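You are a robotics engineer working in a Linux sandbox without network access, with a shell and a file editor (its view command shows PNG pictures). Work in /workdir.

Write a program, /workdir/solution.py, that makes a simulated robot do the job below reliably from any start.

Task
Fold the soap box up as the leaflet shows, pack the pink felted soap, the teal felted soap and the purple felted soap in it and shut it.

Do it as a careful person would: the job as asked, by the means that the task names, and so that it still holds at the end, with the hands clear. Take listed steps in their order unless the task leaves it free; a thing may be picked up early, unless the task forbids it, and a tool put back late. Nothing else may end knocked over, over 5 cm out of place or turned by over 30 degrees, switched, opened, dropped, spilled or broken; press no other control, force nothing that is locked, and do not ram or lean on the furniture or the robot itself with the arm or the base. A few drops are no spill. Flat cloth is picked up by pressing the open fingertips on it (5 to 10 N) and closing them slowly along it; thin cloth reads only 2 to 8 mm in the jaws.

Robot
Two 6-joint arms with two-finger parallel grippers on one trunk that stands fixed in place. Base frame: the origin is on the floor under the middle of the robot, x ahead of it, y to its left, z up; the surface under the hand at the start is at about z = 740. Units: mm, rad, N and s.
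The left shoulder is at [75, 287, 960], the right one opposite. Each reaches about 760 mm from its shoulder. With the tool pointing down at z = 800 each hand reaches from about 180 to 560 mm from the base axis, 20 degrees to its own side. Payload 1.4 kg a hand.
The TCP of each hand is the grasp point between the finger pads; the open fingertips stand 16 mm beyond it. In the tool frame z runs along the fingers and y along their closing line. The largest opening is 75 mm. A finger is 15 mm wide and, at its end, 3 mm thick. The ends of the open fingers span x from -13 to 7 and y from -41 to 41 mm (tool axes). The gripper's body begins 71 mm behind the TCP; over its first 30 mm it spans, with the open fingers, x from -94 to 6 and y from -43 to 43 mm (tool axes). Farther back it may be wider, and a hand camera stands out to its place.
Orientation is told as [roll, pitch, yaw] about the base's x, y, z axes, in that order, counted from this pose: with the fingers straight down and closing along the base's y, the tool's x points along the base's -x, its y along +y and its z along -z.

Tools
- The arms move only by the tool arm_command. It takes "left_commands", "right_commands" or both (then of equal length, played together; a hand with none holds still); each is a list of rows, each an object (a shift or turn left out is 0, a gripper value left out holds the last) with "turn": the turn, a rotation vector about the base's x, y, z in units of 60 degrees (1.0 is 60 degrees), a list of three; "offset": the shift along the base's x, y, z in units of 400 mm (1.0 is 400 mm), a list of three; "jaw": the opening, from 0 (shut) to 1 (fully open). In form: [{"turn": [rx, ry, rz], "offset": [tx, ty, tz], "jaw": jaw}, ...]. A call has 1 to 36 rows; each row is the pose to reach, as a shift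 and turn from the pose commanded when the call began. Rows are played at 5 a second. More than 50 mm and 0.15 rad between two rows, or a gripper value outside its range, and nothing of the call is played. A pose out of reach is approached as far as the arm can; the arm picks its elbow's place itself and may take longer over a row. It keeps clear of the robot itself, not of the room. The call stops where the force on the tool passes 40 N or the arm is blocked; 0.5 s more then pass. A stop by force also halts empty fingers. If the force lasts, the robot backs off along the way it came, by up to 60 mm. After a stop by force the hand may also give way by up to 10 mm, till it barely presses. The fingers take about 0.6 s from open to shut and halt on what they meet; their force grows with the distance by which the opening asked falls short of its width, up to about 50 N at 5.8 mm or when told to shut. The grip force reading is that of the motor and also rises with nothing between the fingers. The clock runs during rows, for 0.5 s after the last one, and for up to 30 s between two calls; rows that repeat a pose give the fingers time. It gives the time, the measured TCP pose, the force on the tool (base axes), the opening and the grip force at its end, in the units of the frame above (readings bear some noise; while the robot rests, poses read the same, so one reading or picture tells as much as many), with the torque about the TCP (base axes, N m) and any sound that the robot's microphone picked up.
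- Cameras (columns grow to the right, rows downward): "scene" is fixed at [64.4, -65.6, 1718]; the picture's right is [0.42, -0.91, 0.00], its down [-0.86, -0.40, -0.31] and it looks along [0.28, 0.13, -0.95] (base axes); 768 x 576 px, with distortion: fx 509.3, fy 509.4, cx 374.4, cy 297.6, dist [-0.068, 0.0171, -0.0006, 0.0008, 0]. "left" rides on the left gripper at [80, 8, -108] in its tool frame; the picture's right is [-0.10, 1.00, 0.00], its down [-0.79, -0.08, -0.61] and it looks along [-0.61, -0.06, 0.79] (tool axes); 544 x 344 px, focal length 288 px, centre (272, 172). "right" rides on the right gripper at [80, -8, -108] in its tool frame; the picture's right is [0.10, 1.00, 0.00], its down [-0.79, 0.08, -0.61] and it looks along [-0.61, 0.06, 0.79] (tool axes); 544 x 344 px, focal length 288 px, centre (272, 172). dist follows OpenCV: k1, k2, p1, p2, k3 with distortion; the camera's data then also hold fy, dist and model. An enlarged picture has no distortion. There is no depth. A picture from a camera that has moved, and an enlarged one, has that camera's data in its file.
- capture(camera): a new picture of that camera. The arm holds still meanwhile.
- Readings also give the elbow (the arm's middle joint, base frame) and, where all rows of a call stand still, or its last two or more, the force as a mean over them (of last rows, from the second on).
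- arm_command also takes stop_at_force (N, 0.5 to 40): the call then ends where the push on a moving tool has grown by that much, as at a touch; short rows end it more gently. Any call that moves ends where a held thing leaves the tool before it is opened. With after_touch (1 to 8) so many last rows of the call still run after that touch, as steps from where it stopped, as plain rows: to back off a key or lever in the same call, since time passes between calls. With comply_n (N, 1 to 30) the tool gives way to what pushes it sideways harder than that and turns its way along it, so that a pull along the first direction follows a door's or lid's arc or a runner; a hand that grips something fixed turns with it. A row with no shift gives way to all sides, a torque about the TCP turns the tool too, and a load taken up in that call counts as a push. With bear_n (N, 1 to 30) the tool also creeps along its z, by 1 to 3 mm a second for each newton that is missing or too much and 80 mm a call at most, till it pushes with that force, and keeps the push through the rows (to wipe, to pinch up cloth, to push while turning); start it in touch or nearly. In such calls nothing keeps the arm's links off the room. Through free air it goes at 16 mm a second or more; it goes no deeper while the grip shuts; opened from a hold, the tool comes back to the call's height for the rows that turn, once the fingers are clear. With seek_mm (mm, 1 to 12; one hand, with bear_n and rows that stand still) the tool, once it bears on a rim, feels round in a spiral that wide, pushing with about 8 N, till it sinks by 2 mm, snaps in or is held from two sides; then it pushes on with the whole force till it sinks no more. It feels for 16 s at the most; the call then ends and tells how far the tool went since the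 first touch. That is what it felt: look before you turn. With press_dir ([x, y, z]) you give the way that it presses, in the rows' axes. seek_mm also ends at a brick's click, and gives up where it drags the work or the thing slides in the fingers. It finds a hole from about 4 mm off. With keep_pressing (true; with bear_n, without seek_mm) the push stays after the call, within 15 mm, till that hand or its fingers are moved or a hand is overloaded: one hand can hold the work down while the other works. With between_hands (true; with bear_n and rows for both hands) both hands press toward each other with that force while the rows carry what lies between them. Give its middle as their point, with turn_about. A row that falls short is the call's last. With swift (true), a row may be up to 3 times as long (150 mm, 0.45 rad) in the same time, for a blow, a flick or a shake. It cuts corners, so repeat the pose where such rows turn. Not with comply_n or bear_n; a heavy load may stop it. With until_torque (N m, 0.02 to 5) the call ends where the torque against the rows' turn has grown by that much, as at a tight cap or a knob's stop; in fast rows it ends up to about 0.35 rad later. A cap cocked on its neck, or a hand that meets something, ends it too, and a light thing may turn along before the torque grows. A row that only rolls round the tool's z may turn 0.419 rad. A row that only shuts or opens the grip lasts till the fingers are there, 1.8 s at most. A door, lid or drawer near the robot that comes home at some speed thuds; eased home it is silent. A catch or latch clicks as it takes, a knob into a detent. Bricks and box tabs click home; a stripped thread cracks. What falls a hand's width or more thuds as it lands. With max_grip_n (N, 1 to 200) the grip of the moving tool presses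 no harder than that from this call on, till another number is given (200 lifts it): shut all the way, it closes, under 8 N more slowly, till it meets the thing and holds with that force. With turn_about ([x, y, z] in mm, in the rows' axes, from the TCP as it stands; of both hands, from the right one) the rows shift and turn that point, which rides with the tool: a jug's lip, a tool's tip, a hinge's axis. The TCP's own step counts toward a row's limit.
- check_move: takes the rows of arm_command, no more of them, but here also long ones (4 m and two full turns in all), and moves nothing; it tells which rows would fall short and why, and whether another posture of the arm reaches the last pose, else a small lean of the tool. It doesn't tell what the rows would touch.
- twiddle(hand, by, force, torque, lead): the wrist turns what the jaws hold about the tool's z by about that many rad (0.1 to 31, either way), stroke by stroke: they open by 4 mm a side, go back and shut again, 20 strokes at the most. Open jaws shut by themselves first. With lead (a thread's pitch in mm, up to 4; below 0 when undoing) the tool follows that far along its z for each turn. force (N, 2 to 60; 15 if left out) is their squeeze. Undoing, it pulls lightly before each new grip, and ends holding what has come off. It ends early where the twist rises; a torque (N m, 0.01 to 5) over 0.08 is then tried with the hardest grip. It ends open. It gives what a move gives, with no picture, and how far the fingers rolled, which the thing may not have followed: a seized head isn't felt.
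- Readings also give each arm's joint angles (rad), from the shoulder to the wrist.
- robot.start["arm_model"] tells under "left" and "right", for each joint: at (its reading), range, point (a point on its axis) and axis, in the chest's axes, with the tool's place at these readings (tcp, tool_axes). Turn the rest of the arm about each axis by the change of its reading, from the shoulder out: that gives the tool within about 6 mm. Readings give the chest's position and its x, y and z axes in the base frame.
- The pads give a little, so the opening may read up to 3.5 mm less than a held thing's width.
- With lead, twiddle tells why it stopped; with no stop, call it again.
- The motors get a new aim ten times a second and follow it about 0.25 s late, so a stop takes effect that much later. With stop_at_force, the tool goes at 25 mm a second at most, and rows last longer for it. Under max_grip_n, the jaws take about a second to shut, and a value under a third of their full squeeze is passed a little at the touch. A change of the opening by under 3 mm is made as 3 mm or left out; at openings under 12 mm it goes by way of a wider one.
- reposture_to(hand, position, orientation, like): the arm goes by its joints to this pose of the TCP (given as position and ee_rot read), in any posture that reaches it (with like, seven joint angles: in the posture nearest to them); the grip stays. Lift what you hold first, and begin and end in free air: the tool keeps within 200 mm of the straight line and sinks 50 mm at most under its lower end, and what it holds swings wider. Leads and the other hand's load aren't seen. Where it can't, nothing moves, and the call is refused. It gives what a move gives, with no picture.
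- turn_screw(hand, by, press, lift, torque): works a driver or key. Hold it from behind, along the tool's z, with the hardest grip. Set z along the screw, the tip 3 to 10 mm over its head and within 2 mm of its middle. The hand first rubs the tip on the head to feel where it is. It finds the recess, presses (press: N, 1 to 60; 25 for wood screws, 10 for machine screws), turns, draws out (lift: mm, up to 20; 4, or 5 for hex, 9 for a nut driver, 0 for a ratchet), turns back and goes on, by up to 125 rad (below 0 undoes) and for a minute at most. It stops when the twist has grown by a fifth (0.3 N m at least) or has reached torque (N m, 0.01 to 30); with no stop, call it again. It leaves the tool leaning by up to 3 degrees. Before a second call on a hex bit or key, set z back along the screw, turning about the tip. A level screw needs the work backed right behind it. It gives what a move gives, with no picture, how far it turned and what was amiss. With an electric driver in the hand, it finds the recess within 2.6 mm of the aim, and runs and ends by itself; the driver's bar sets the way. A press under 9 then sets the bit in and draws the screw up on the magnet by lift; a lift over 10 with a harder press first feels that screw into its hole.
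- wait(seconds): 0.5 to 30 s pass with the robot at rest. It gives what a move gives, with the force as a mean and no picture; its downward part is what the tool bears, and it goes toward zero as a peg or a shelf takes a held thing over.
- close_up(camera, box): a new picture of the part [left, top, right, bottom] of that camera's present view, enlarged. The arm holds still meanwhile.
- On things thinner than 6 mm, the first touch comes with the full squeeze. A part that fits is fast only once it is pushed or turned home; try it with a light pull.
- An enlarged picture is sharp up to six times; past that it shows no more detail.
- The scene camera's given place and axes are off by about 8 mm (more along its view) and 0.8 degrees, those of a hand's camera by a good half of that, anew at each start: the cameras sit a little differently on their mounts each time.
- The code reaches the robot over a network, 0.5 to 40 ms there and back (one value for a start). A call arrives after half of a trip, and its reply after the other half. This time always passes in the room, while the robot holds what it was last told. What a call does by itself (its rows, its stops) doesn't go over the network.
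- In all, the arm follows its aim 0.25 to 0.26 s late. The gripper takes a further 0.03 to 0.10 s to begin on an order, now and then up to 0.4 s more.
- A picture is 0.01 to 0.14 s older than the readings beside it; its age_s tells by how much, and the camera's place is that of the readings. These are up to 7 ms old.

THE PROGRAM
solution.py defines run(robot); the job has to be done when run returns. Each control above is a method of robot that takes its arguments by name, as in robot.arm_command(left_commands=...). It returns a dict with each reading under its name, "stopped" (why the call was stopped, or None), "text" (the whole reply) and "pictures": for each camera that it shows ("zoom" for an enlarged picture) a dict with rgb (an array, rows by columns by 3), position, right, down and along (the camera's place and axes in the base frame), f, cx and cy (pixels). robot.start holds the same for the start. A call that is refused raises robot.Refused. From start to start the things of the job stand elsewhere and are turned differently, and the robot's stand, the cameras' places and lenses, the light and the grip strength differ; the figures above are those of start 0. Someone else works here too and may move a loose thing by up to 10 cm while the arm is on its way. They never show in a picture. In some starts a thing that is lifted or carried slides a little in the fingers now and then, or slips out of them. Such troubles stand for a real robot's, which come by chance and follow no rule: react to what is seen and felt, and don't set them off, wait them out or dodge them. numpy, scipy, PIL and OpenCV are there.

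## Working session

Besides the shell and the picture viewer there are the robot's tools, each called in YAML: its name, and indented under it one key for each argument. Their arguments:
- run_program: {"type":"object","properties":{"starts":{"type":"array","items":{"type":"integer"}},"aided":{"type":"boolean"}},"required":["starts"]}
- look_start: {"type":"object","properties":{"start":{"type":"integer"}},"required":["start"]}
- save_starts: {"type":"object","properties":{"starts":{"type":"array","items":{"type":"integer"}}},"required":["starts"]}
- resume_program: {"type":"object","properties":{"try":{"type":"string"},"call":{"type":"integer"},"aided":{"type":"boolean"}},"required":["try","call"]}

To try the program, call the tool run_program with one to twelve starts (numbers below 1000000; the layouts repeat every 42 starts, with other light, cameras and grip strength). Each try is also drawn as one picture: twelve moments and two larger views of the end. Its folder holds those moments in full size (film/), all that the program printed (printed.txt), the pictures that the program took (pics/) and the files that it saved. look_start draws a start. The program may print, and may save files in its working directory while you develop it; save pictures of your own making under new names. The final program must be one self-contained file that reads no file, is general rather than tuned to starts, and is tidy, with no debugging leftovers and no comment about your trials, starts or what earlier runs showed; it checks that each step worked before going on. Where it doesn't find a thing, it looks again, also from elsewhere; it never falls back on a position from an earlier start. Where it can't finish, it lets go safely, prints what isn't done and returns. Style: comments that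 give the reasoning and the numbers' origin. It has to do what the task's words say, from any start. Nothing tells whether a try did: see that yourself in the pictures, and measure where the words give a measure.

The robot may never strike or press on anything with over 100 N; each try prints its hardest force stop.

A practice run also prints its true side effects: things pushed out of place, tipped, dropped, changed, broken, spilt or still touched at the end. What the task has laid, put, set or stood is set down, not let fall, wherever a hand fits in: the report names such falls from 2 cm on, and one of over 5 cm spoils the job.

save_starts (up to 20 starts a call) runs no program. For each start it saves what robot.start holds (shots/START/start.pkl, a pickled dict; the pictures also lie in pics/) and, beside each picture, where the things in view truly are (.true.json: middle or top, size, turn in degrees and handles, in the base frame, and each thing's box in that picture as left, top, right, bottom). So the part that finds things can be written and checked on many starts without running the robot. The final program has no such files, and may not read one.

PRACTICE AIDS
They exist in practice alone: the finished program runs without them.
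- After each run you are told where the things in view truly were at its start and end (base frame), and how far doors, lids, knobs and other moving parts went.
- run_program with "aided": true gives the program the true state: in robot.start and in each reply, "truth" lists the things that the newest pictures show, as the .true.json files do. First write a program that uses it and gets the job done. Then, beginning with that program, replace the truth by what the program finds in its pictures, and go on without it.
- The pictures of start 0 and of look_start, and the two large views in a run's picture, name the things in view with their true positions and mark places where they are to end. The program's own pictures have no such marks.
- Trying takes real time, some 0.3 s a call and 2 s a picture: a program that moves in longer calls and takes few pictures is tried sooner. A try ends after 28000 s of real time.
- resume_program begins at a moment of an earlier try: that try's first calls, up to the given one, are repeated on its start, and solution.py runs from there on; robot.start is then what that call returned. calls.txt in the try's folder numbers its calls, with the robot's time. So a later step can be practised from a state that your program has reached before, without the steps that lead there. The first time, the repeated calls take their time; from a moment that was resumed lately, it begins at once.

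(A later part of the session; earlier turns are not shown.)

```bash
cd /workdir && cat src/c_find.py src/d_move.py
```

```text
# ---------------------------------------------------------------- finding things

# Colours as the logarithms of red and of blue over green, after the white balance.
CHROMA = {"bench": (-0.2, -0.12), "card": (0.17, -0.33), "paper": (0.06, -0.1),
          "pink": (0.31, 0.08), "teal": (-0.43, -0.02), "purple": (0.2, 0.32)}
SOAPS = ("pink", "teal", "purple")
SOAP_SIZE = vec(74, 48, 23)
Spot = namedtuple("Spot", "quality xy yaw")


class Map:
    """A view redrawn on the level plane at height z, in cells of `step` mm; rows run along x."""

    def __init__(self, view, centre, half, step, z=TABLE):
        self.eye, self.z, self.step, self.corner = view.p, z, step, vec(*centre) - half
        axes = [np.arange(c, c + 2 * h + 1, step) for c, h in zip(self.corner, half)]
        px = view.project(np.stack(np.meshgrid(*axes, [z], indexing="ij"), -1)[:, :, 0])
        self.seen = view.shows(px)
        rgb = np.log(np.nan_to_num([view.sample(view.rgb[..., k], px) for k in range(3)]) + 2)
        self.distance = {name: np.hypot(rgb[0] - rgb[1] - r, rgb[2] - rgb[1] - b) for name, (r, b) in CHROMA.items()}

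    def likeness(self, colour):
        """1 where this colour is the nearest; 0 where another is or nothing is seen."""
        others = np.min([d for name, d in self.distance.items() if name != colour], 0)
        return np.clip(0.5 + (np.minimum(others, 0.25) - self.distance[colour]) / 0.1, 0, 1) * self.seen

    def shadow(self, x):
        """Where the camera sees these points on the plane."""
        return (self.eye + (x - self.eye) * (self.z - self.eye[2]) / (x[:, 2:] - self.eye[2]))[:, :2]

    def drawn(self, polygons, corner, shape):
        image = np.zeros(shape, np.float32)
        for polygon in polygons:
            cv2.fillPoly(image, [np.rint((polygon - corner)[:, ::-1] / self.step * 8).astype(np.int32)], 1, shift=3)
        return image

    def search(self, colour, yaws, outlines, rim, bench_before=False):
        """The best place for a shape of this colour with a rim (mm) of other colours round it, or of bench before it.

        `outlines` gives the shape's polygons about its origin for a yaw.
        """
        own = self.likeness(colour).astype(np.float32)
        wrong = 1 - self.likeness("bench").astype(np.float32) if bench_before else own
        ring = cv2.getStructuringElement(cv2.MORPH_ELLIPSE, (2 * int(rim / self.step) + 1,) * 2)
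        ring[:len(ring) // 2] *= not bench_before
        best = Spot(-2, None, None)
        for yaw in yaws:
            polygons = outlines(yaw)
            n = int((abs(np.vstack(polygons)).max() + rim) / self.step) + 2
            shape = self.drawn(polygons, -n * self.step, (2 * n + 1,) * 2)
            border = cv2.dilate(shape, ring) - shape
            fit = (cv2.filter2D(own, -1, shape / shape.sum(), borderType=cv2.BORDER_CONSTANT)
                   - cv2.filter2D(wrong, -1, border / border.sum()))
            if fit.max() > best.quality:
                best = Spot(fit.max(), self.corner + self.step * vec(*np.unravel_index(fit.argmax(), fit.shape)), yaw)
        return best


def bench_map(view):
    return Map(view, (480, 100), (380, 640), 4)


def rectangle(low, high, yaw):
    corners = vec(low, (high[0], low[1]), high, (low[0], high[1]))
    return corners @ turn(EZ, yaw)[:2, :2].T


def find_box(view, box):
    """Searches the bench for the card, folded as `box` is."""
    bench = bench_map(view)

    def outlines(yaw):
        return [bench.shadow(np.c_[PANELS[name][3], np.zeros(len(PANELS[name][3]))] @ R.T + t) - box.xy
                for name, (R, t) in Box(box.xy, yaw, box.angles).placed().items()]

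    return bench.search("card", range(-180, 180, 3), outlines, 14)


def find_leaflet(view):
    """Finds the middle of the leaflet's foot: a strip of paper 420 mm long with bench before it."""
    return Map(view, (680, 140), (240, 500), 4).search(
        "paper", range(-16, 17, 2), lambda yaw: [rectangle((0, -210), (16, 210), yaw)], 24, bench_before=True)


def leaflet_spheres(spot):
    """The leaflet is 297 mm high and its top leans back by 65 mm."""
    x = vec(*itertools.product(np.linspace(0, 1, 15), np.linspace(-215, 215, 21)))
    x = np.c_[65 * x[:, 0], x[:, 1], 297 * x[:, 0]] @ turn(EZ, spot.yaw).T + [*spot.xy, TABLE]
    return np.c_[x, np.full(len(x), 8)]


def find_soap(view, colour, z, near=None):
    """Searches for a soap whose middle is at height z: on all the bench, or within 120 mm of `near`."""
    ring = np.array([(x * a, y * b) for x, y in ((37, 12), (34, 20), (26, 24)) for a in (-1, 1) for b in (-1, 1)])
    # It is rounded like a pebble: widest at half height.
    pebble = np.vstack([np.c_[ring * k, np.full(len(ring), h)] for k, h in ((1, -3), (1, 3), (0.85, 10))])

    def search(area, at, yaws):
        def outlines(yaw):
            points = area.shadow(pebble @ turn(EZ, yaw).T + [*at, z]) - at
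            return [cv2.convexHull(points.astype(np.float32))[:, 0]]

        return area.search(colour, yaws, outlines, 8)

    area = Map(view, (480, -80), (380, 560), 4, z) if near is None else Map(view, near, (160, 160), 4, z)
    rough = search(area, area.corner + vec(*area.seen.shape) * 2, range(0, 180, 15))
    return search(Map(view, rough.xy, (60, 60), 1, z), rough.xy, rough.yaw + np.arange(-20, 21, 2.5))


# ---------------------------------------------------------------- moving

# N m per radian by which a joint falls short of its command, and the degrees that friction eats.
STIFFNESS = vec(76, 76, 76, 9, 9, 9)
FRICTION = np.radians([0.25, 0.6, 0.5, 0.3, 0.25, 0.25])
TIP = 16.0
OTHER = dict(zip(HANDS, HANDS[::-1]))


def beads(a, b, radius, count):
    return [[*(vec(*a) + (vec(*b) - a) * f), radius] for f in np.linspace(0, 1, count)]


@functools.cache
def link_spheres(hand, opening):
    y = opening / 2
    tool = beads([-20, 0, -115], [80, -8 * SIDE[hand], -108], 10, 6)
    tool += [[90, -8 * SIDE[hand], -120, 22], [-80, 0, -110, 20]]
    for x in (-12, -44, -78):
        tool += beads([x, -28, -82], [x, 28, -82], 21, 3) + beads([x, -y - 10, -62], [x, y + 10, -62], 19, 2)
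    for k in (-1, 1):
        tool += [[-3, k * (y + 1), 8, 8], [-5, k * (y + 3), -10, 11], [-8, k * (y + 6), -32, 15],
                 [-32, k * (y + 6), -35, 16]]
    return [np.array(shape) for shape in (
        beads([0, 0, 0], [0, 0, 264], 42, 6),
        beads([0, 0, 0], [50, 0, 60], 48, 2) + beads([60, 0, 60], [215, 0, 60], 36, 5),
        beads([0, 0, 0], [35, 0, 0], 44, 2) + beads([62, 0, -40], [80, 0, -76], 42, 2),
        beads([0, 0, 0], [0, 0, -60], 38, 3), tool)]


def arm_spheres(hand, q, opening=75):
    """Spheres (x, y, z, radius) that fill an arm; from the 14th on the hand, the last eight its fingers."""
    shapes = link_spheres(hand, round(opening))
    spheres = np.vstack(shapes)
    spheres[:, :3] = np.vstack([s[:, :3] @ R.T + p for s, (p, R) in zip(shapes, links(hand, q)[1:])])
    return spheres


def body_room(spheres):
    """Distance of wrist and hand from where the controller stops them before the robot's own body."""
    s = spheres[13:]
    return (s[:, 0] - s[:, 3] - np.where(s[:, 2] - s[:, 3] < 880, 160, 135)).min()


def gap(a, b):
    """Least distance between two sets of spheres."""
    return (cdist(a[:, :3], b[:, :3]) - a[:, 3:] - b[:, 3]).min(initial=1000)


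def panel_grid(name):
    corners = np.array(PANELS[name][3], float)
    axes = [np.linspace(lo + 0.5, hi - 0.5, int((hi - lo) / 14) + 2) for lo, hi in zip(corners.min(0), corners.max(0))]
    grid = np.array(list(itertools.product(*axes)))
    grid = np.vstack([grid[inside(corners, grid)], corners])
    return np.c_[grid, np.full(len(grid), CARD / 2)]


PANEL_GRIDS = {name: panel_grid(name) for name in NAMES}


def card_points(box, names=NAMES):
    placed = box.placed()
    return np.vstack([PANEL_GRIDS[n] @ placed[n][0].T + placed[n][1] for n in names])


def card_spheres(box, without=None):
    """The raised parts of the card as small spheres, without a panel and what hangs on it."""
    x = card_points(box, [name for name in NAMES if without not in lineage(name)])
    x = x[x[:, 2] > TABLE + 6]
    return np.c_[x, np.full(len(x), 2.0)]


class Pose:
    """The tool point `at` lies at x, with tool axes R, and pushes with `force`; all in the base frame."""

    def __init__(self, x, R, at=(0, 0, TIP), force=(0, 0, 0)):
        self.x, self.R, self.at, self.force = vec(*x), R, vec(*at), vec(*force)

    def shifted(self, by, force=(0, 0, 0)):
        return Pose(self.x + by, self.R, self.at, force)

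    def withdrawn(self, back, up=0):
        return self.shifted(EZ * up - self.R[:, 2] * back)

    def pushing(self, force=(0, 0, 0)):
        return Pose(self.x, self.R, self.at, force)

    def toward(self, other, f):
        start = self.x + self.R @ (other.at - self.at)
        return Pose(start + (other.x - start) * f, rot(rotvec(other.R @ self.R.T) * f) @ self.R, other.at,
                    self.force + (other.force - self.force) * f)

    def joints(self, hand):
        return inverse(hand, self.x - self.R @ self.at, self.R)

    def command(self, hand):
        """The joints are springs: aiming past the pose by torque over stiffness gives the force."""
        q = self.joints(hand)
        if q is None:
            raise Mishap("a pose is out of reach")
        return q + jacobian(hand, q, self.x)[:3].T @ self.force / 1000 / STIFFNESS if self.force.any() else q


class Rig:
    """The robot, moved in true places: the belief's joint offsets are taken out of every command."""

    def __init__(self, robot):
        self.robot, self.reading, self.belief = robot, robot.start, Belief()
        self.sent, self.asked, self.lead, self.goal = {}, {}, {}, {}
        self.holding, self.unsure, self.gains, self.heard, self.fresh = {}, {}, {}, "", None
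        self.jaw = {h: self.opening(h) for h in HANDS}
        # Until the leaflet is found, it is taken to stand as near as it can without touching the blank.
        self.fixtures = leaflet_spheres(Spot(0, (550, 200), 0))
        self.resume()
        self.scene = self.view("scene", robot.start["pictures"]["scene"])
        self.parks = {h: self.parking(h) for h in HANDS}

    @property
    def box(self):
        return self.belief.box

    def parking(self, hand):
        """Joint angles with the arm swung aside, as little as leaves the bench in the scene camera's sight."""
        bench = self.scene.project(vec(*itertools.product(range(220, 700, 30), range(-380, 560, 30), [TABLE])))

        def aside(swing):
            R = turn(EZ, -swing * SIDE[hand])
            return inverse(hand, shoulder(hand) + R @ [230, 0, 40], R @ DOWN)

        def cost(swing):
            self.scene.cover(arm_spheres(hand, aside(swing)))
            return (~self.scene.shows(bench)).sum() + swing / 5

        return aside(min((52, 80, 105, 130), key=cost))

    def resume(self):
        """Rows count from the last command, which a stop replaces: an absolute move makes it known again."""
        for h in HANDS:
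            q = self.read_joints(h)
            p, R = self.sent[h] = forward(h, q)
            self.reading = self.robot.reposture_to(
                hand=h, position=p.tolist(), orientation=Rotation.from_matrix(R @ DOWN).as_euler("xyz").tolist(),
                like=np.insert(q, 2, 0).tolist())
            self.asked[h], self.lead[h] = q, np.zeros(6)
            self.goal[h] = Pose(*forward(h, self.aimed(h)), at=(0, 0, 0))

    def read_joints(self, hand):
        return np.array(self.reading[hand + "_joint angles"])[[0, 1, 3, 4, 5, 6]]

    def aimed(self, hand):
        return self.asked[hand] + self.belief.offsets(hand)

    def flex(self, hand):
        """Under load the links give by a further 8 % of what the motors give, which no reading shows."""
        return 0.08 * (self.read_joints(hand) - self.asked[hand])

    def joints(self, hand):
        return self.read_joints(hand) + self.belief.offsets(hand) + self.flex(hand)

    def pose(self, hand, at=(0, 0, TIP)):
        p, R = forward(hand, self.joints(hand))
        return Pose(p + R @ at, R, at)

    def push(self, hand, at):
        """The force at a tool point that would explain how far it has stayed behind its command."""
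        q = self.joints(hand)
        J = jacobian(hand, q, self.pose(hand, at).x)[:3]
        return 1000 * np.linalg.solve(J / STIFFNESS @ J.T, J @ (self.aimed(hand) - q))

    def opening(self, hand):
        return self.reading[hand + "_gripper_width"]

    def spheres(self, hand):
        return arm_spheres(hand, self.joints(hand), self.opening(hand))

    def view(self, camera, picture):
        if camera not in self.gains:
            self.gains[camera] = white_balance(picture)
        arm = (self.read_joints(camera), self.flex(camera)) if camera in HANDS else ()
        view = View(picture, camera, self.gains[camera], *arm)
        view.correct(self.belief.state)
        view.cover(np.vstack([self.spheres(h) for h in HANDS]))
        return view

    def look(self, camera):
        return self.view(camera, self.robot.capture(camera=camera)["pictures"][camera])

    def overview(self):
        """The scene camera's picture, enlarged round the card."""
        self.scene.correct(self.belief.state)
        px = self.scene.project(card_points(self.box))
        part = np.clip([px.min(0) - 18, px.max(0) + 18], 0, self.scene.tan.shape[::-1]).astype(int)
        return self.view("scene", self.robot.close_up(camera="scene", box=part.ravel().tolist())["pictures"]["zoom"])

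    def observe(self, *hands, mm=20, deg=5):
        """Finds the box again, and the creases that are `unsure`, with the scene camera and these hands'."""
        views = [self.overview(), *map(self.look, hands)]
        belief = self.belief.followed(views, self.unsure, mm, deg)
        found, total = agreement(belief.box, views)
        seen(self, views, belief, found / (total + 1))  #D
        if found < 0.5 * total + 10:
            raise Mishap("the box is not as expected")
        self.belief, self.unsure = belief, {}

    def play(self, paths, jaws=None, again=3, **options):
        """Plays rows of true joint angles for one or both hands, and of openings."""
        jaws, rows, last, self.fresh = jaws or {}, [], {h: self.aimed(h) for h in paths}, None
        for i, ends in enumerate(zip(*paths.values())):
            ends, count = dict(zip(paths, ends)), 1
            # Rows of 38 mm and 0.11 rad at the most, so that with the lead they stay in 50 mm and 0.15 rad.
            for h in paths:
                fine = [forward(h, q) for q in np.linspace(last[h], ends[h], 5)]
                for (p0, R0), (p1, R1) in zip(fine, fine[1:]):
                    size = max(np.linalg.norm(p1 - p0) / 38, np.linalg.norm(rotvec(R1 @ R0.T)) / 0.11)
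                    count = max(count, int(4 * size) + 1)
            rows += [({h: last[h] + (ends[h] - last[h]) * (k + 1) / count for h in paths}, {h: jaws[h][i] for h in jaws})
                     for k in range(count)]
            last = ends
        for first in range(0, len(rows), 36):
            call = {}
            for h in paths:
                p0, R0 = self.sent[h]
                call[h + "_commands"] = []
                for joints, jaw in rows[first:first + 36]:
                    p, R = self.sent[h] = self.command(h, joints[h])
                    row = {"offset": ((p - p0) / 400).tolist(), "turn": (rotvec(R @ R0.T) / (np.pi / 3)).tolist()}
                    call[h + "_commands"].append(row | ({"jaw": float(np.clip(jaw[h] / 75, 0, 1))} if h in jaw else {}))
            trouble = self.send(**call, **options)
            if trouble:
                # A panel that turns between the fingers counts as a thing that has left them: go on from there.
                slip = re.search(r"row (\d+).*left the tool", trouble)
                if not (slip and again):
                    raise Mishap("a move was cut short")
                rest = rows[min(first + int(slip.group(1)), len(rows)) - 1:]
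                return self.play({h: [r[0][h] for r in rest] for h in paths},
                                 {h: [r[1][h] for r in rest] for h in jaws}, again - 1, **options)

    def send(self, **call):
        """Makes a call; returns its text if it was cut short."""
        self.reading = self.robot.arm_command(**call)
        text = self.reading["text"]
        self.heard += "".join(re.findall("heard:.*", text))
        if self.reading["stopped"] or "out of reach" in text:
            self.resume()
            return text

    def command(self, hand, q):
        """The tool pose to ask for. A joint stays behind by its friction, so the command leads by that much."""
        lead = self.lead[hand]
        self.lead[hand] = lead + np.clip(2 * (q - self.aimed(hand)), np.minimum(-FRICTION - lead, 0),
                                         np.maximum(FRICTION - lead, 0))
        order = np.clip(q - self.belief.offsets(hand) + self.lead[hand], Q_MIN + 0.01, Q_MAX - 0.01)
        self.asked[hand] = order - self.lead[hand]
        return forward(hand, order)

    def follow(self, hand, steps, jaws=None):
        """Plays one row for each pose and opening.

        If the other hand holds the card down, it answers most of every level push with the opposite one.
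        """
        paths, hold = {hand: [step.command(hand) for step in steps]}, self.holding.get(OTHER[hand])
        if hold:
            paths[OTHER[hand]] = [hold.pushing(hold.force - step.force * [0.7, 0.7, 0]).command(OTHER[hand])
                                  for step in steps]
        if jaws is not None:
            self.jaw[hand] = jaws[-1]
        self.play(paths, None if jaws is None else {hand: jaws})
        self.goal[hand] = steps[-1]

    def move(self, hand, *poses, speed=12, rate=4, jaw=None):
        """Straight moves through the poses, at most `speed` mm and `rate` degrees a row."""
        steps = []
        for start, pose in zip((self.goal[hand], *poses), poses):
            (p0, R0), (p1, R1) = forward(hand, start.command(hand)), forward(hand, pose.command(hand))
            turned = np.degrees(np.linalg.norm(rotvec(R1 @ R0.T)))
            count = int(max(np.linalg.norm(p1 - p0) / speed, turned / rate)) + 1
            steps += [start.toward(pose, (k + 1) / count) for k in range(count)]
        self.follow(hand, steps, None if jaw is None else np.linspace(self.jaw[hand], jaw, len(steps) + 1)[1:])

    def grip(self, hand, opening, force=200, rows=3):
        """Works the fingers alone and returns their opening."""
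        self.jaw[hand] = opening = float(np.clip(opening, 0, 75))
        self.send(**{hand + "_commands": [{"jaw": opening / 75}] * rows}, max_grip_n=force)
        return self.opening(hand)

    def wait(self, seconds):
        self.reading = self.robot.wait(seconds=seconds)

    def settle(self, hand, within=0.8):
        """In free air: adds to the command what the joints have fallen short by."""
        goal = self.goal[hand]
        for _ in range(4):
            if np.linalg.norm(self.pose(hand, goal.at).x - goal.x) < within:
                return
            short = self.aimed(hand) - self.joints(hand)
            self.lead[hand] = np.clip(self.lead[hand] + short, -3 * FRICTION, 3 * FRICTION)
            self.play({hand: [self.aimed(hand)]})

    def clearance(self, hand, q, obstacles, opening=75):
        """Distance of an arm from the robot's trunk, the obstacles and a floor as high as the soaps and baskets."""
        s = arm_spheres(hand, q, opening)
        low = s[13:][s[13:, 2] - s[13:, 3] < 900]
        return min((s[:, 2] - s[:, 3]).min() - TABLE - 35, (low[:, 0] - low[:, 3]).min(initial=1000) - 130,
                   gap(s, obstacles))

    def obstacles(self, hand):
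        return np.vstack([self.fixtures, card_spheres(self.box), self.spheres(OTHER[hand]) + [0, 0, 0, 12]])

    def park(self, *hands):
        for hand in hands or HANDS:
            if abs(self.aimed(hand) - self.parks[hand]).max() > 0.2:
                self.travel(hand, self.parks[hand])

    def travel(self, hand, target, jaw=None):
        """Goes by the joints to a pose or joint angles, round whatever is in the way; there it sets the opening."""
        end = target.joints(hand) if isinstance(target, Pose) else target
        if joint_room(end) < 0:
            raise Mishap("a pose is out of reach")
        obstacles, dice = self.obstacles(hand), np.random.default_rng(0)

        def room(q):
            return self.clearance(hand, q, obstacles, self.opening(hand)) if joint_room(q) >= 0 else -1000

        def shifted(q, by, back=0):
            p, R = forward(hand, q)
            return inverse(hand, p + by - R[:, 2] * back, R)

        def way_out(q):
            """Small steps from a tight place, each the one that gains the most room."""
            way = [q]
            while room(q) < 24 and len(way) < 14:
                q = max([shifted(q, EZ * 10), shifted(q, 0, 10), *(q + dice.normal(0, 0.018, (30, 6)))], key=room)
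                if room(q) <= room(way[-1]):
                    break
                way.append(q)
            return way

        first, last = way_out(np.clip(self.joints(hand), Q_MIN, Q_MAX)), way_out(end)[::-1]
        a, b = first[-1], last[0]
        need = min(20, room(a) - 4, room(b) - 4)

        def free(a, b):
            return all(room(q) >= need for q in np.linspace(a, b, int(abs(b - a).max() / 0.05) + 2)[1:-1])

        def routes():
            yield []
            for height in (40, 90, 150):
                yield [shifted(a, EZ * height), shifted(b, EZ * height)]
            for k in range(600):
                up = [shifted(q, EZ * dice.uniform(0, 120) + dice.normal(0, 25, 3), dice.uniform(0, 60)) for q in (a, b)]
                middle = (a + b) / 2 + dice.normal(0, 0.35, 6) - [0, 0.3, 0, 0, 0, 0] if k % 8 else self.parks[hand]
                yield [up[0] if k % 3 else a, middle, up[1] if k % 5 else b]

        for route in routes():
            stops = [a, *route, b]
            if all(joint_room(q) > 0.03 and room(q) >= need for q in route) and all(map(free, stops, stops[1:])):
                break
        else:
            raise Mishap("there is no free way for the " + hand + " arm")
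        path, jaws = [*first[1:], *route, *last], None
        if jaw is not None and abs(jaw - self.jaw[hand]) > 1:
            jaws = {hand: [self.jaw[hand]] * len(path) + [jaw] * 3}
            path, self.jaw[hand] = path + [end] * 3, jaw
        self.play({hand: path}, jaws)
        self.goal[hand] = target if isinstance(target, Pose) else Pose(*forward(hand, end), at=(0, 0, 0))
```

```bash
cd /workdir && cat src/e_plan.py dev.py dev_old.py
```

```text
# ---------------------------------------------------------------- choosing the arms' places

ENOUGH = 12
Plan = namedtuple("Plan", "margin hand site partners")


def ease(hand, poses, obstacles, opening=75, floor=0):
    """How well an arm can take these poses: the least of its margins, each scaled to millimetres."""
    joints = [pose.joints(hand) for pose in poses]
    if min(map(joint_room, joints)) < 0:
        return -1000, None
    margins, shapes = [], []
    for pose, q in zip(poses, joints):
        loaded, s = pose.command(hand), arm_spheres(hand, q, opening)
        # A straight elbow (its reading under 0.4) has neither reach nor stiffness to spare.
        margins += [200 * (min(joint_room(loaded), joint_room(q), q[2] - 0.4) - 0.03),
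                    body_room(arm_spheres(hand, loaded, opening) if pose.force.any() else s),
                    (s[:-8, 2] - s[:-8, 3]).min() - TABLE - floor, gap(s[:-8], obstacles)]
        shapes.append(s)
    return min(margins), shapes


def choose(options, poses, obstacles, opening=75, partners=(), floor=0):
    """The best of the options (cost, hand, site), judged by the `poses` that a site asks for."""
    best, top = Plan(-1000, None, None, ()), -1000
    for cost, hand, site in sorted(options, key=lambda option: option[0]):
        if ENOUGH - cost <= top:
            break
        margin, shapes = ease(hand, poses(site), obstacles, opening, floor)
        presses = []
        for partner in partners:
            if margin - cost > max(top, -30):
                room, press = partner.beside(shapes)
                margin = min(margin, room)
                presses.append(press)
        if len(presses) == len(partners) and min(margin, ENOUGH) - cost > top:
            best, top = Plan(margin, hand, site, presses), min(margin, ENOUGH) - cost
    return best


def feasible(plan, what):
    log('plan', what, plan.margin, plan.hand, *[{k: round(float(v)) for k, v in vars(s).items() if np.isscalar(v) and not isinstance(v, str)} for s in (plan.site, *plan.partners) if s])  #D
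    if plan.margin < -6:
        raise Mishap("the arms have no room for " + what)
    return plan


def lowest_corner(R):
    """A fingertip is 14 mm wide: of a leaning one, only a corner touches."""
    return -7 * np.sign(round(R[2, 0], 1))


class Press:
    """Fingertips that press down on a spot of the box. The hand tilts toward `away`; it closes along `spin`."""

    def __init__(self, spot, tilt, away, spin):
        self.spot, self.tilt, self.away, self.spin = spot, tilt, away, spin

    def pose(self, box, press=0, up=0, pull=0):
        along = -EZ * cos(self.tilt) - vec(cos(self.away), sin(self.away), 0) * sin(self.tilt)
        R = box.R @ aim(along, vec(cos(self.spin), sin(self.spin), 0))
        return Pose(box.world(self.spot) + EZ * up, R, (lowest_corner(R), 0, TIP), pull - EZ * press)


class Partner:
    """Ways for the other hand to press meanwhile; each is worked out only when it is asked for."""

    def __init__(self, hand, box, fixtures, spots, tilts, aways, press=18, during=slice(None)):
        self.hand, self.box, self.press, self.during = hand, box, press, during
        self.obstacles, self.known = np.vstack([fixtures, card_spheres(box)]), {}
        self.ways = [Press(*way) for way in itertools.product(spots, tilts, aways, range(0, 360, 30))]

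    def beside(self, shapes):
        """The margin and the way that suit best beside the working arm."""
        best, worker = (-1000, None), np.vstack(shapes[self.during])
        for way in self.ways:
            if way not in self.known:
                poses = [way.pose(self.box, self.press), way.pose(self.box, 0, 50)]
                margin, own = ease(self.hand, poses, self.obstacles, 0)
                if own and way.spot[2] < WALL:
                    margin = min(margin, gap(own[0][-8:], self.obstacles) + ENOUGH)
                self.known[way] = margin, own
            margin, own = self.known[way]
            if margin > best[0]:
                best = max(best, (min(margin, gap(own[0], worker) - 10), way), key=lambda pair: pair[0])
                if best[0] >= ENOUGH:
                    break
        return best


def base_holder(hand, box, fixtures):
    """The left hand holds the base at its back, leaning to the left; the right one the other way round."""
    s = -SIDE[hand]
    return Partner(hand, box, fixtures, [(u, 30 * s, 1.5) for u in (0, -35, 35)], (30, 42, 18),
                   (90 * s, 60 * s, 120 * s))


class Hinge:
    """Poses astride a crease whose parent lies on the table, `along` mm from the box's middle.

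    Places and forces are told as (inward of the crease, up). The hand's top rolls inward; it may lean
    along the crease, and `flip` tells which finger is the inner one.
    """

    def __init__(self, name, along, flip, lean=0):
        _, point, axis, _ = PANELS[name]
        self.name, self.along, self.flip, self.lean = name, along, flip, lean
        self.axis = vec(*axis, 0)
        self.out = np.cross(EZ, self.axis)
        self.origin = vec(*point, 0) + abs(self.axis) * along

    def end(self):
        """The panel that has the free edge, and that edge's distance from the crease in the flat blank."""
        steps = np.arange(0.25, 60, 0.5)
        line = (self.origin + steps[:, None] * self.out)[:, :2]
        return max(((n, steps[inside(PANELS[n][3], line)].max(initial=0) + 0.25) for n in NAMES), key=lambda e: e[1])

    def place(self, x):
        """Inward and up for a point in box coordinates."""
        return vec((self.origin - x) @ self.out, x[2])

    def edge(self, box):
        """How far out the free edge stands, and at what angle."""
        name, width = self.end
        inward, up = self.place(box.point(name, *(self.origin + self.out * width)[:2]))
        return -inward, np.degrees(np.arctan2(up - CARD / 2, -inward))

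    def tip(self, box, place, roll, opening=0, finger=-1, force=(0, 0), lean=None):
        """The inner (-1) or the outer (1) fingertip is at this place and pushes with this force."""
        R = box.R @ turn(self.axis, roll) @ turn(self.out, self.lean if lean is None else lean)
        R = R @ aim(-EZ, self.out * self.flip)
        return Pose(box.world(self.origin - self.out * place[0] + EZ * place[1]), R,
                    (lowest_corner(R), finger * self.flip * opening / 2, TIP),
                    EZ * force[1] - box.R @ self.out * force[0])

    def pose(self, box, inward, up, roll, opening, press=0, share=0, shove=0):
        """The inner fingertip is at this place; the outer one bears this `share` of the press."""
        pose = self.tip(box, (inward, up), roll, opening, -1, (shove, -press))
        aside = EY * self.flip * opening * share
        return Pose(pose.x + pose.R @ aside, pose.R, pose.at + aside, pose.force)

    def above(self, box):
        return self.pose(box, 30, 110, -3, 75)

    def felt(self, rig, hand, finger=-1):
        """Where a fingertip really is."""
        return self.place(rig.box.local(rig.pose(hand, (0, finger * self.flip * rig.opening(hand) / 2, TIP)).x))


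def hinges(name, hands, alongs=(0,), leans=(0, 15, -15, 28, -28)):
    return [(abs(lean) / 5 + abs(along - alongs[0]) / 15 + (flip < 0) / 2, hand, Hinge(name, along, flip, lean))
            for hand, along, flip, lean in itertools.product(hands, alongs, (1, -1), leans)]


def heading(angle):
    """Inward and up along a panel that has risen by this angle."""
    return vec(-cos(angle), sin(angle))


class Twist:
    """Poses that pinch an ear of a standing side wall from above, 40 mm from its crease and 14 mm deep."""

    def __init__(self, name, flip):
        self.side, point, axis, outline = PANELS[name]
        self.name, self.flip, self.up = name, flip, EX * np.sign(outline[0][0])
        line = vec(*point, CARD / 2) + np.cross(EZ, vec(*axis, 0)) * 40 + self.up * np.arange(80, 140, 0.5)[:, None]
        self.origin = line[inside(outline, line[:, :2])][-1] - self.up * 14

    def pose(self, box, angle, lift=0):
        # Past 91 degrees the wall would set the ear's lower edge down on the base.
        R, t = box.changed({self.name: angle, self.side: min(box.angles[self.side], 88)}).placed()[self.name]
        return Pose(R @ (self.origin + self.up * lift) + t, R @ aim(-self.up, EZ * self.flip))

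    def above(self, box):
        return self.pose(box, box.angles[self.name], 90)
import pickle,time,sys,traceback
import numpy as np,cv2
np.set_printoptions(precision=1,suppress=True,linewidth=200)
from card import NAMES as _N
TN={'soap box '+v:k.replace('F',' front ear').replace('B',' back ear').replace('W',' wing') for k,v in _N.items()}
class D: out=None;last={};n=0;t0=time.process_time()
def log(*a):
    if D.out is None: D.out=open('log.txt','w')
    print(*[round(float(x),1) if isinstance(x,(float,np.floating)) else x for x in a],file=D.out,flush=True)
class Spy:
    """logs odd texts, counts calls, keeps truth"""
    def __init__(s,r,n=0): s._r=r;s.n=n;s.start=r.start;s.T={};s.Refused=r.Refused;s.note(r.start)
    def note(s,d):
        s.new={t['name']:t for t in d.get('truth',[])};s.T.update(s.new)
    def __getattr__(s,k):
        def f(**kw):
            d=getattr(s._r,k)(**kw);s.n+=1
            if k in('capture','close_up'): s.note(d)
            else:
                x=[l[:200].replace('; the commanded pose is now the measured one','') for l in d['text'].split('\n') if not l.startswith(('left_','right_','chest','t:','stops so far','left joints allow','right joints allow'))]
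                if x and k=='arm_command': log('  TEXT',s.n,x)
            return d
        return f
short=lambda k:''.join(w[0] for w in k.split()).upper() if ' ' in k else k
def true_angles(rig): return {TN[k]:t['now'] for k,t in rig.robot.T.items() if k in TN}
def truth(rig,tag='',cam=None):
    if cam and rig.robot.T: rig.robot.capture(camera=cam)
    b=rig.robot.T.get('soap box');a=true_angles(rig);ch={k:v for k,v in a.items() if abs(v-D.last.get(k,0))>1.5};D.last.update(ch)
    log(rig.robot.n,tag,'(%d %d %d%s)'%(*b['centre'][:2],b['yaw'],' tilt %d'%b['tilt'] if b.get('tilt') else '') if b else '',' '.join(f'{short(k)}={v:.0f}' for k,v in ch.items()))
def pack_view(v):
    d={k:x for k,x in v.__dict__.items() if k not in('tan','light')};d['rgb']=cv2.imencode('.png',np.clip(v.rgb,0,255).astype(np.uint8))[1];d['covered']=cv2.imencode('.png',v.covered)[1];return d
def unpack(d,View):
    v=View.__new__(View);v.__dict__.update(d);s=v.rgb=cv2.imdecode(d['rgb'],1).astype(np.float32);v.covered=cv2.imdecode(d['covered'],0)
    v.tan=s[...,0]-s[...,1];v.light=s[...,0]+s[...,1]+8;return v
def seen(rig,views,new,ratio):
    b=new.box;T=true_angles(rig);U=[n for c in rig.unsure for n in c.split('+')]
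    pickle.dump(([pack_view(v) for v in views],rig.belief.__dict__,dict(rig.unsure),T,rig.robot.T.get('soap box')),open(f'v{rig.robot.n:04d}.pkl','wb'))
    odd=' '.join('!%s=%.0f'%(short(k),b.angles[k]) for k in T if abs(T[k]-b.angles[k])>6 and k not in U)
    truth(rig,'  seen %.0f %.0f %.0f %s %s %.2f |'%(*b.xy,b.yaw,' '.join('%s=%.0f'%(short(k),b.angles[k]) for k in U),odd,ratio))
class Box_: pass
def keep(rig,name):
    d={k:v for k,v in rig.__dict__.items() if k!='robot'};d['reading']={k:v for k,v in rig.reading.items() if k!='pictures'}
    class P(pickle.Pickler):
        def persistent_id(s,o): return o.__name__ if isinstance(o,type) and o.__module__==type(rig).__module__ else None
    P(open(name+'.pkl','wb')).dump((d,rig.robot.n));log('KEEP',name,'call',rig.robot.n,'cpu %d'%(time.process_time()-D.t0))
def restore(robot,path,G):
    class U(pickle.Unpickler):
        def persistent_load(s,k): return G[k]
    d,n=U(open('/workdir/runs/'+path+'.pkl','rb')).load();rig=G['Rig'].__new__(G['Rig']);rig.__dict__.update(d);rig.robot=Spy(robot,n);return rig
def offline(path,G):
    D.out=sys.stdout;return restore(type('R',(),{'start':{},'Refused':0}),path,G)
def overlay(G,box,view,name,s=2):
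    im=cv2.resize(np.clip(view.rgb,0,255).astype(np.uint8),None,fx=s,fy=s,interpolation=cv2.INTER_CUBIC)
    _,_,px,_,backed=G['visible_edges'](box,view)
    for p,b in zip(px,backed): cv2.circle(im,tuple(int(round(x)) for x in (p+.5)*s-.5),1,(0,80,255) if b else (255,0,0),-1)
    cv2.imwrite(name,im[...,::-1])
from core import *
import core,pickle
np.set_printoptions(precision=1,suppress=True,linewidth=200)
from card import NAMES as _N
TN={'soap box '+v:k.replace('F',' front ear').replace('B',' back ear').replace('W',' wing') for k,v in _N.items()}
LOG=None
def log(*a):
    global LOG
    if LOG is None: LOG=open('log.txt','w')
    print(*[round(x,1) if isinstance(x,float) else x for x in a],file=LOG,flush=True)
class Spy:
    """logs odd texts, counts calls, keeps truth"""
    def __init__(s,r,n=0): s._r=r;s.n=n;s.start=r.start;s.T={};s.Refused=r.Refused;s.note(r.start)
    def note(s,d):
        s.new={t['name']:t for t in d.get('truth',[])};s.T.update(s.new)
    def __getattr__(s,k):
        def f(**kw):
            d=getattr(s._r,k)(**kw);s.n+=1
            if k in('capture','close_up'): s.note(d)
            else:
                x=[l[:260] for l in d['text'].split('\n') if not l.startswith(('left_','right_','chest','t:','stops so far','left joints allow','right joints allow'))]
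                if x and k=='arm_command': log('  TEXT',s.n,x)
            return d
        return f
short=lambda k:''.join(w[0] for w in k.split()).upper() if ' ' in k else k
_last={}
def truth(rig,tag='',cam='scene'):
    if cam: v=rig.overview() if cam=='scene' else rig.look(cam)
    T=rig.robot.T;b=T.get('soap box',{})
    a={TN[k]:t['now'] for k,t in T.items() if k in TN}
    log(rig.robot.n,tag,'(%d %d %d%s)'%(*b.get('centre',(0,0))[:2],b.get('yaw',0),' tilt %d'%b['tilt'] if b.get('tilt') else ''),' '.join(f'{short(k)}={a[k]}' for k in NAMES if abs(a.get(k,0)-_last.get(k,0))>.7));_last.update({k:v for k,v in a.items() if abs(v-_last.get(k,0))>.7})
    return a
def keep(rig,name):
    d={k:v for k,v in rig.__dict__.items() if k!='robot'};d['reading']={k:v for k,v in rig.reading.items() if k!='pictures'}
    pickle.dump((d,rig.robot.n),open(name+'.pkl','wb'));log('KEEP',name,'call',rig.robot.n)
def restore(robot,path):
    d,n=pickle.load(open('/workdir/runs/'+path+'.pkl','rb'));rig=Rig.__new__(Rig);rig.holder=None;rig.__dict__.update(d);rig.robot=Spy(robot,n);return rig
def overlay(box,view,name,s=2):
    im=cv2.resize(view.rgb.astype(np.uint8),None,fx=s,fy=s,interpolation=cv2.INTER_CUBIC)
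    _,_,px,_,backed=visible_edges(box,view)
    for p,b in zip(px,backed): cv2.circle(im,tuple(int(round(x)) for x in (p+.5)*s-.5),1,(0,80,255) if b else (255,0,0),-1)
    cv2.imwrite(name+'.jpg',im[...,::-1])
def boot(robot,dx=290):
    rig=Rig(Spy(robot));T=rig.robot.T['soap box'];rig.belief.put(Box(T['centre'][:2],T['yaw']))
    rig.fixtures=np.array([[T['centre'][0]+dx,y,z,20] for y in range(-100,500,30) for z in range(750,1050,30)],float)
    return rig
def calibrate(rig,h,n=3):
    box=rig.belief.box;rng=np.random.default_rng(2);ob=rig.obstacles(h);C=[]
    for i in range(600):
        el=rng.uniform(0,40);az=rng.uniform(0,360);ro=rng.uniform(0,360)
        R=aim([sin(el)*cos(az),sin(el)*sin(az),-cos(el)],vec(cos(ro),sin(ro),0));a=R@[-.61,0,.79]
        if a[2]>-.75: continue
        P=Pose(box.world([0,0,0])-a*300,R,at=(80,0,-108));q=P.joints(h)
        if joint_room(q)>.15 and rig.clearance(h,q,ob)>40: C.append((q,P))
    C.sort(key=lambda c:c[0][5]*SIDE[h]);C=[C[int(f*(len(C)-1))] for f in np.linspace(.03,.97,n)]
    for i,(q,P) in enumerate(C):
        rig.travel(h,P);v=rig.look(h)
        if i==0: rig.belief.learn_mount(v,finger_tips(v))
        rig.belief=rig.belief.fitted([v],reaches=(24,16,10,6,4,3,3));log(h,np.round(agreement(rig.belief.box,[v])),np.degrees(rig.belief.offsets(h)),rig.belief.box.xy)
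_sv=[0];CHEAT=[True]
def see(rig,cams,ranges={},tag='',**kw):
    vs=[rig.overview() if c=='scene' else rig.look(c) for c in cams];pri=rig.belief;_sv[0]+=1
    T={TN[k]:t['now'] for k,t in rig.robot.T.items() if k in TN}
    pickle.dump(([pack(v) for v in vs],pri,ranges,T,rig.robot.T.get('soap box'),{h:(rig.joints(h),rig.opening(h)) for h in HANDS}),open(f'v{_sv[0]:02d}.pkl','wb'))
    if CHEAT[0]:
        pri=pri.copy();pri.angles.update(T);ranges={k:v for k,v in ranges.items() if k not in T}
    rig.belief=pri.followed(vs,ranges,**kw)
    for v in vs: overlay(rig.belief.box,v,f'o{_sv[0]:02d}{v.camera[0]}_{tag}')
    truth(rig,tag,None);log('   seen',rig.belief.box.xy,rig.belief.box.yaw,{k:round(float(rig.belief.angles[k]),1) for k in ranges},np.round(agreement(rig.belief.box,vs)))
def pack(v):
    d={k:x for k,x in v.__dict__.items() if k not in('tan','light')};d['rgb']=cv2.imencode('.png',v.rgb.astype(np.uint8))[1];return d

def calib(rig):
    v=rig.overview();rig.belief=rig.belief.followed([v],{},30,4);log('scene',v.tan.shape,v.focal,np.round(agreement(rig.belief.box,[v])),rig.belief.state[27:])
    for h in HANDS: calibrate(rig,h);rig.travel(h,PARKED[h])
def leaflet25(rig):
    rig.fixtures=np.array([[*(vec(620,511,740)+(vec(661,99,740)-vec(620,511,740))*a+vec(64,6,295)*b),8] for a in np.linspace(0,1,22) for b in np.linspace(0,1,16)])
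def tips(rig,h,c):
    w=rig.opening(h);o=[]
    for k in(-1,1):
        x=rig.belief.box.local(rig.pose(h,(0,k*c.flip*w/2,TIP)).x)-c.origin;o+=[-x@c.out,x[2]]
    return np.array(o+[w,rig.reading[h+'_gripper_force']])
def parts(hand,pose,ob=None,w=50):
    q=pose.joints(hand)
    if q is None or joint_room(q)<-1: return None
    l=pose.command(hand);s=arm_spheres(hand,q,w)
    return np.degrees(q).round().astype(int).tolist(),round(float(joint_room(q)),2),round(float(joint_room(l)),2),round(body_room(arm_spheres(hand,l,w))),round((s[:-8,2]-s[:-8,3]).min()-TABLE),None if ob is None else round(gap(s[:-8],ob))
def offline(path):
    global LOG
    import sys;LOG=sys.stdout;return restore(type('R',(),{'start':{},'Refused':0}),path)
```

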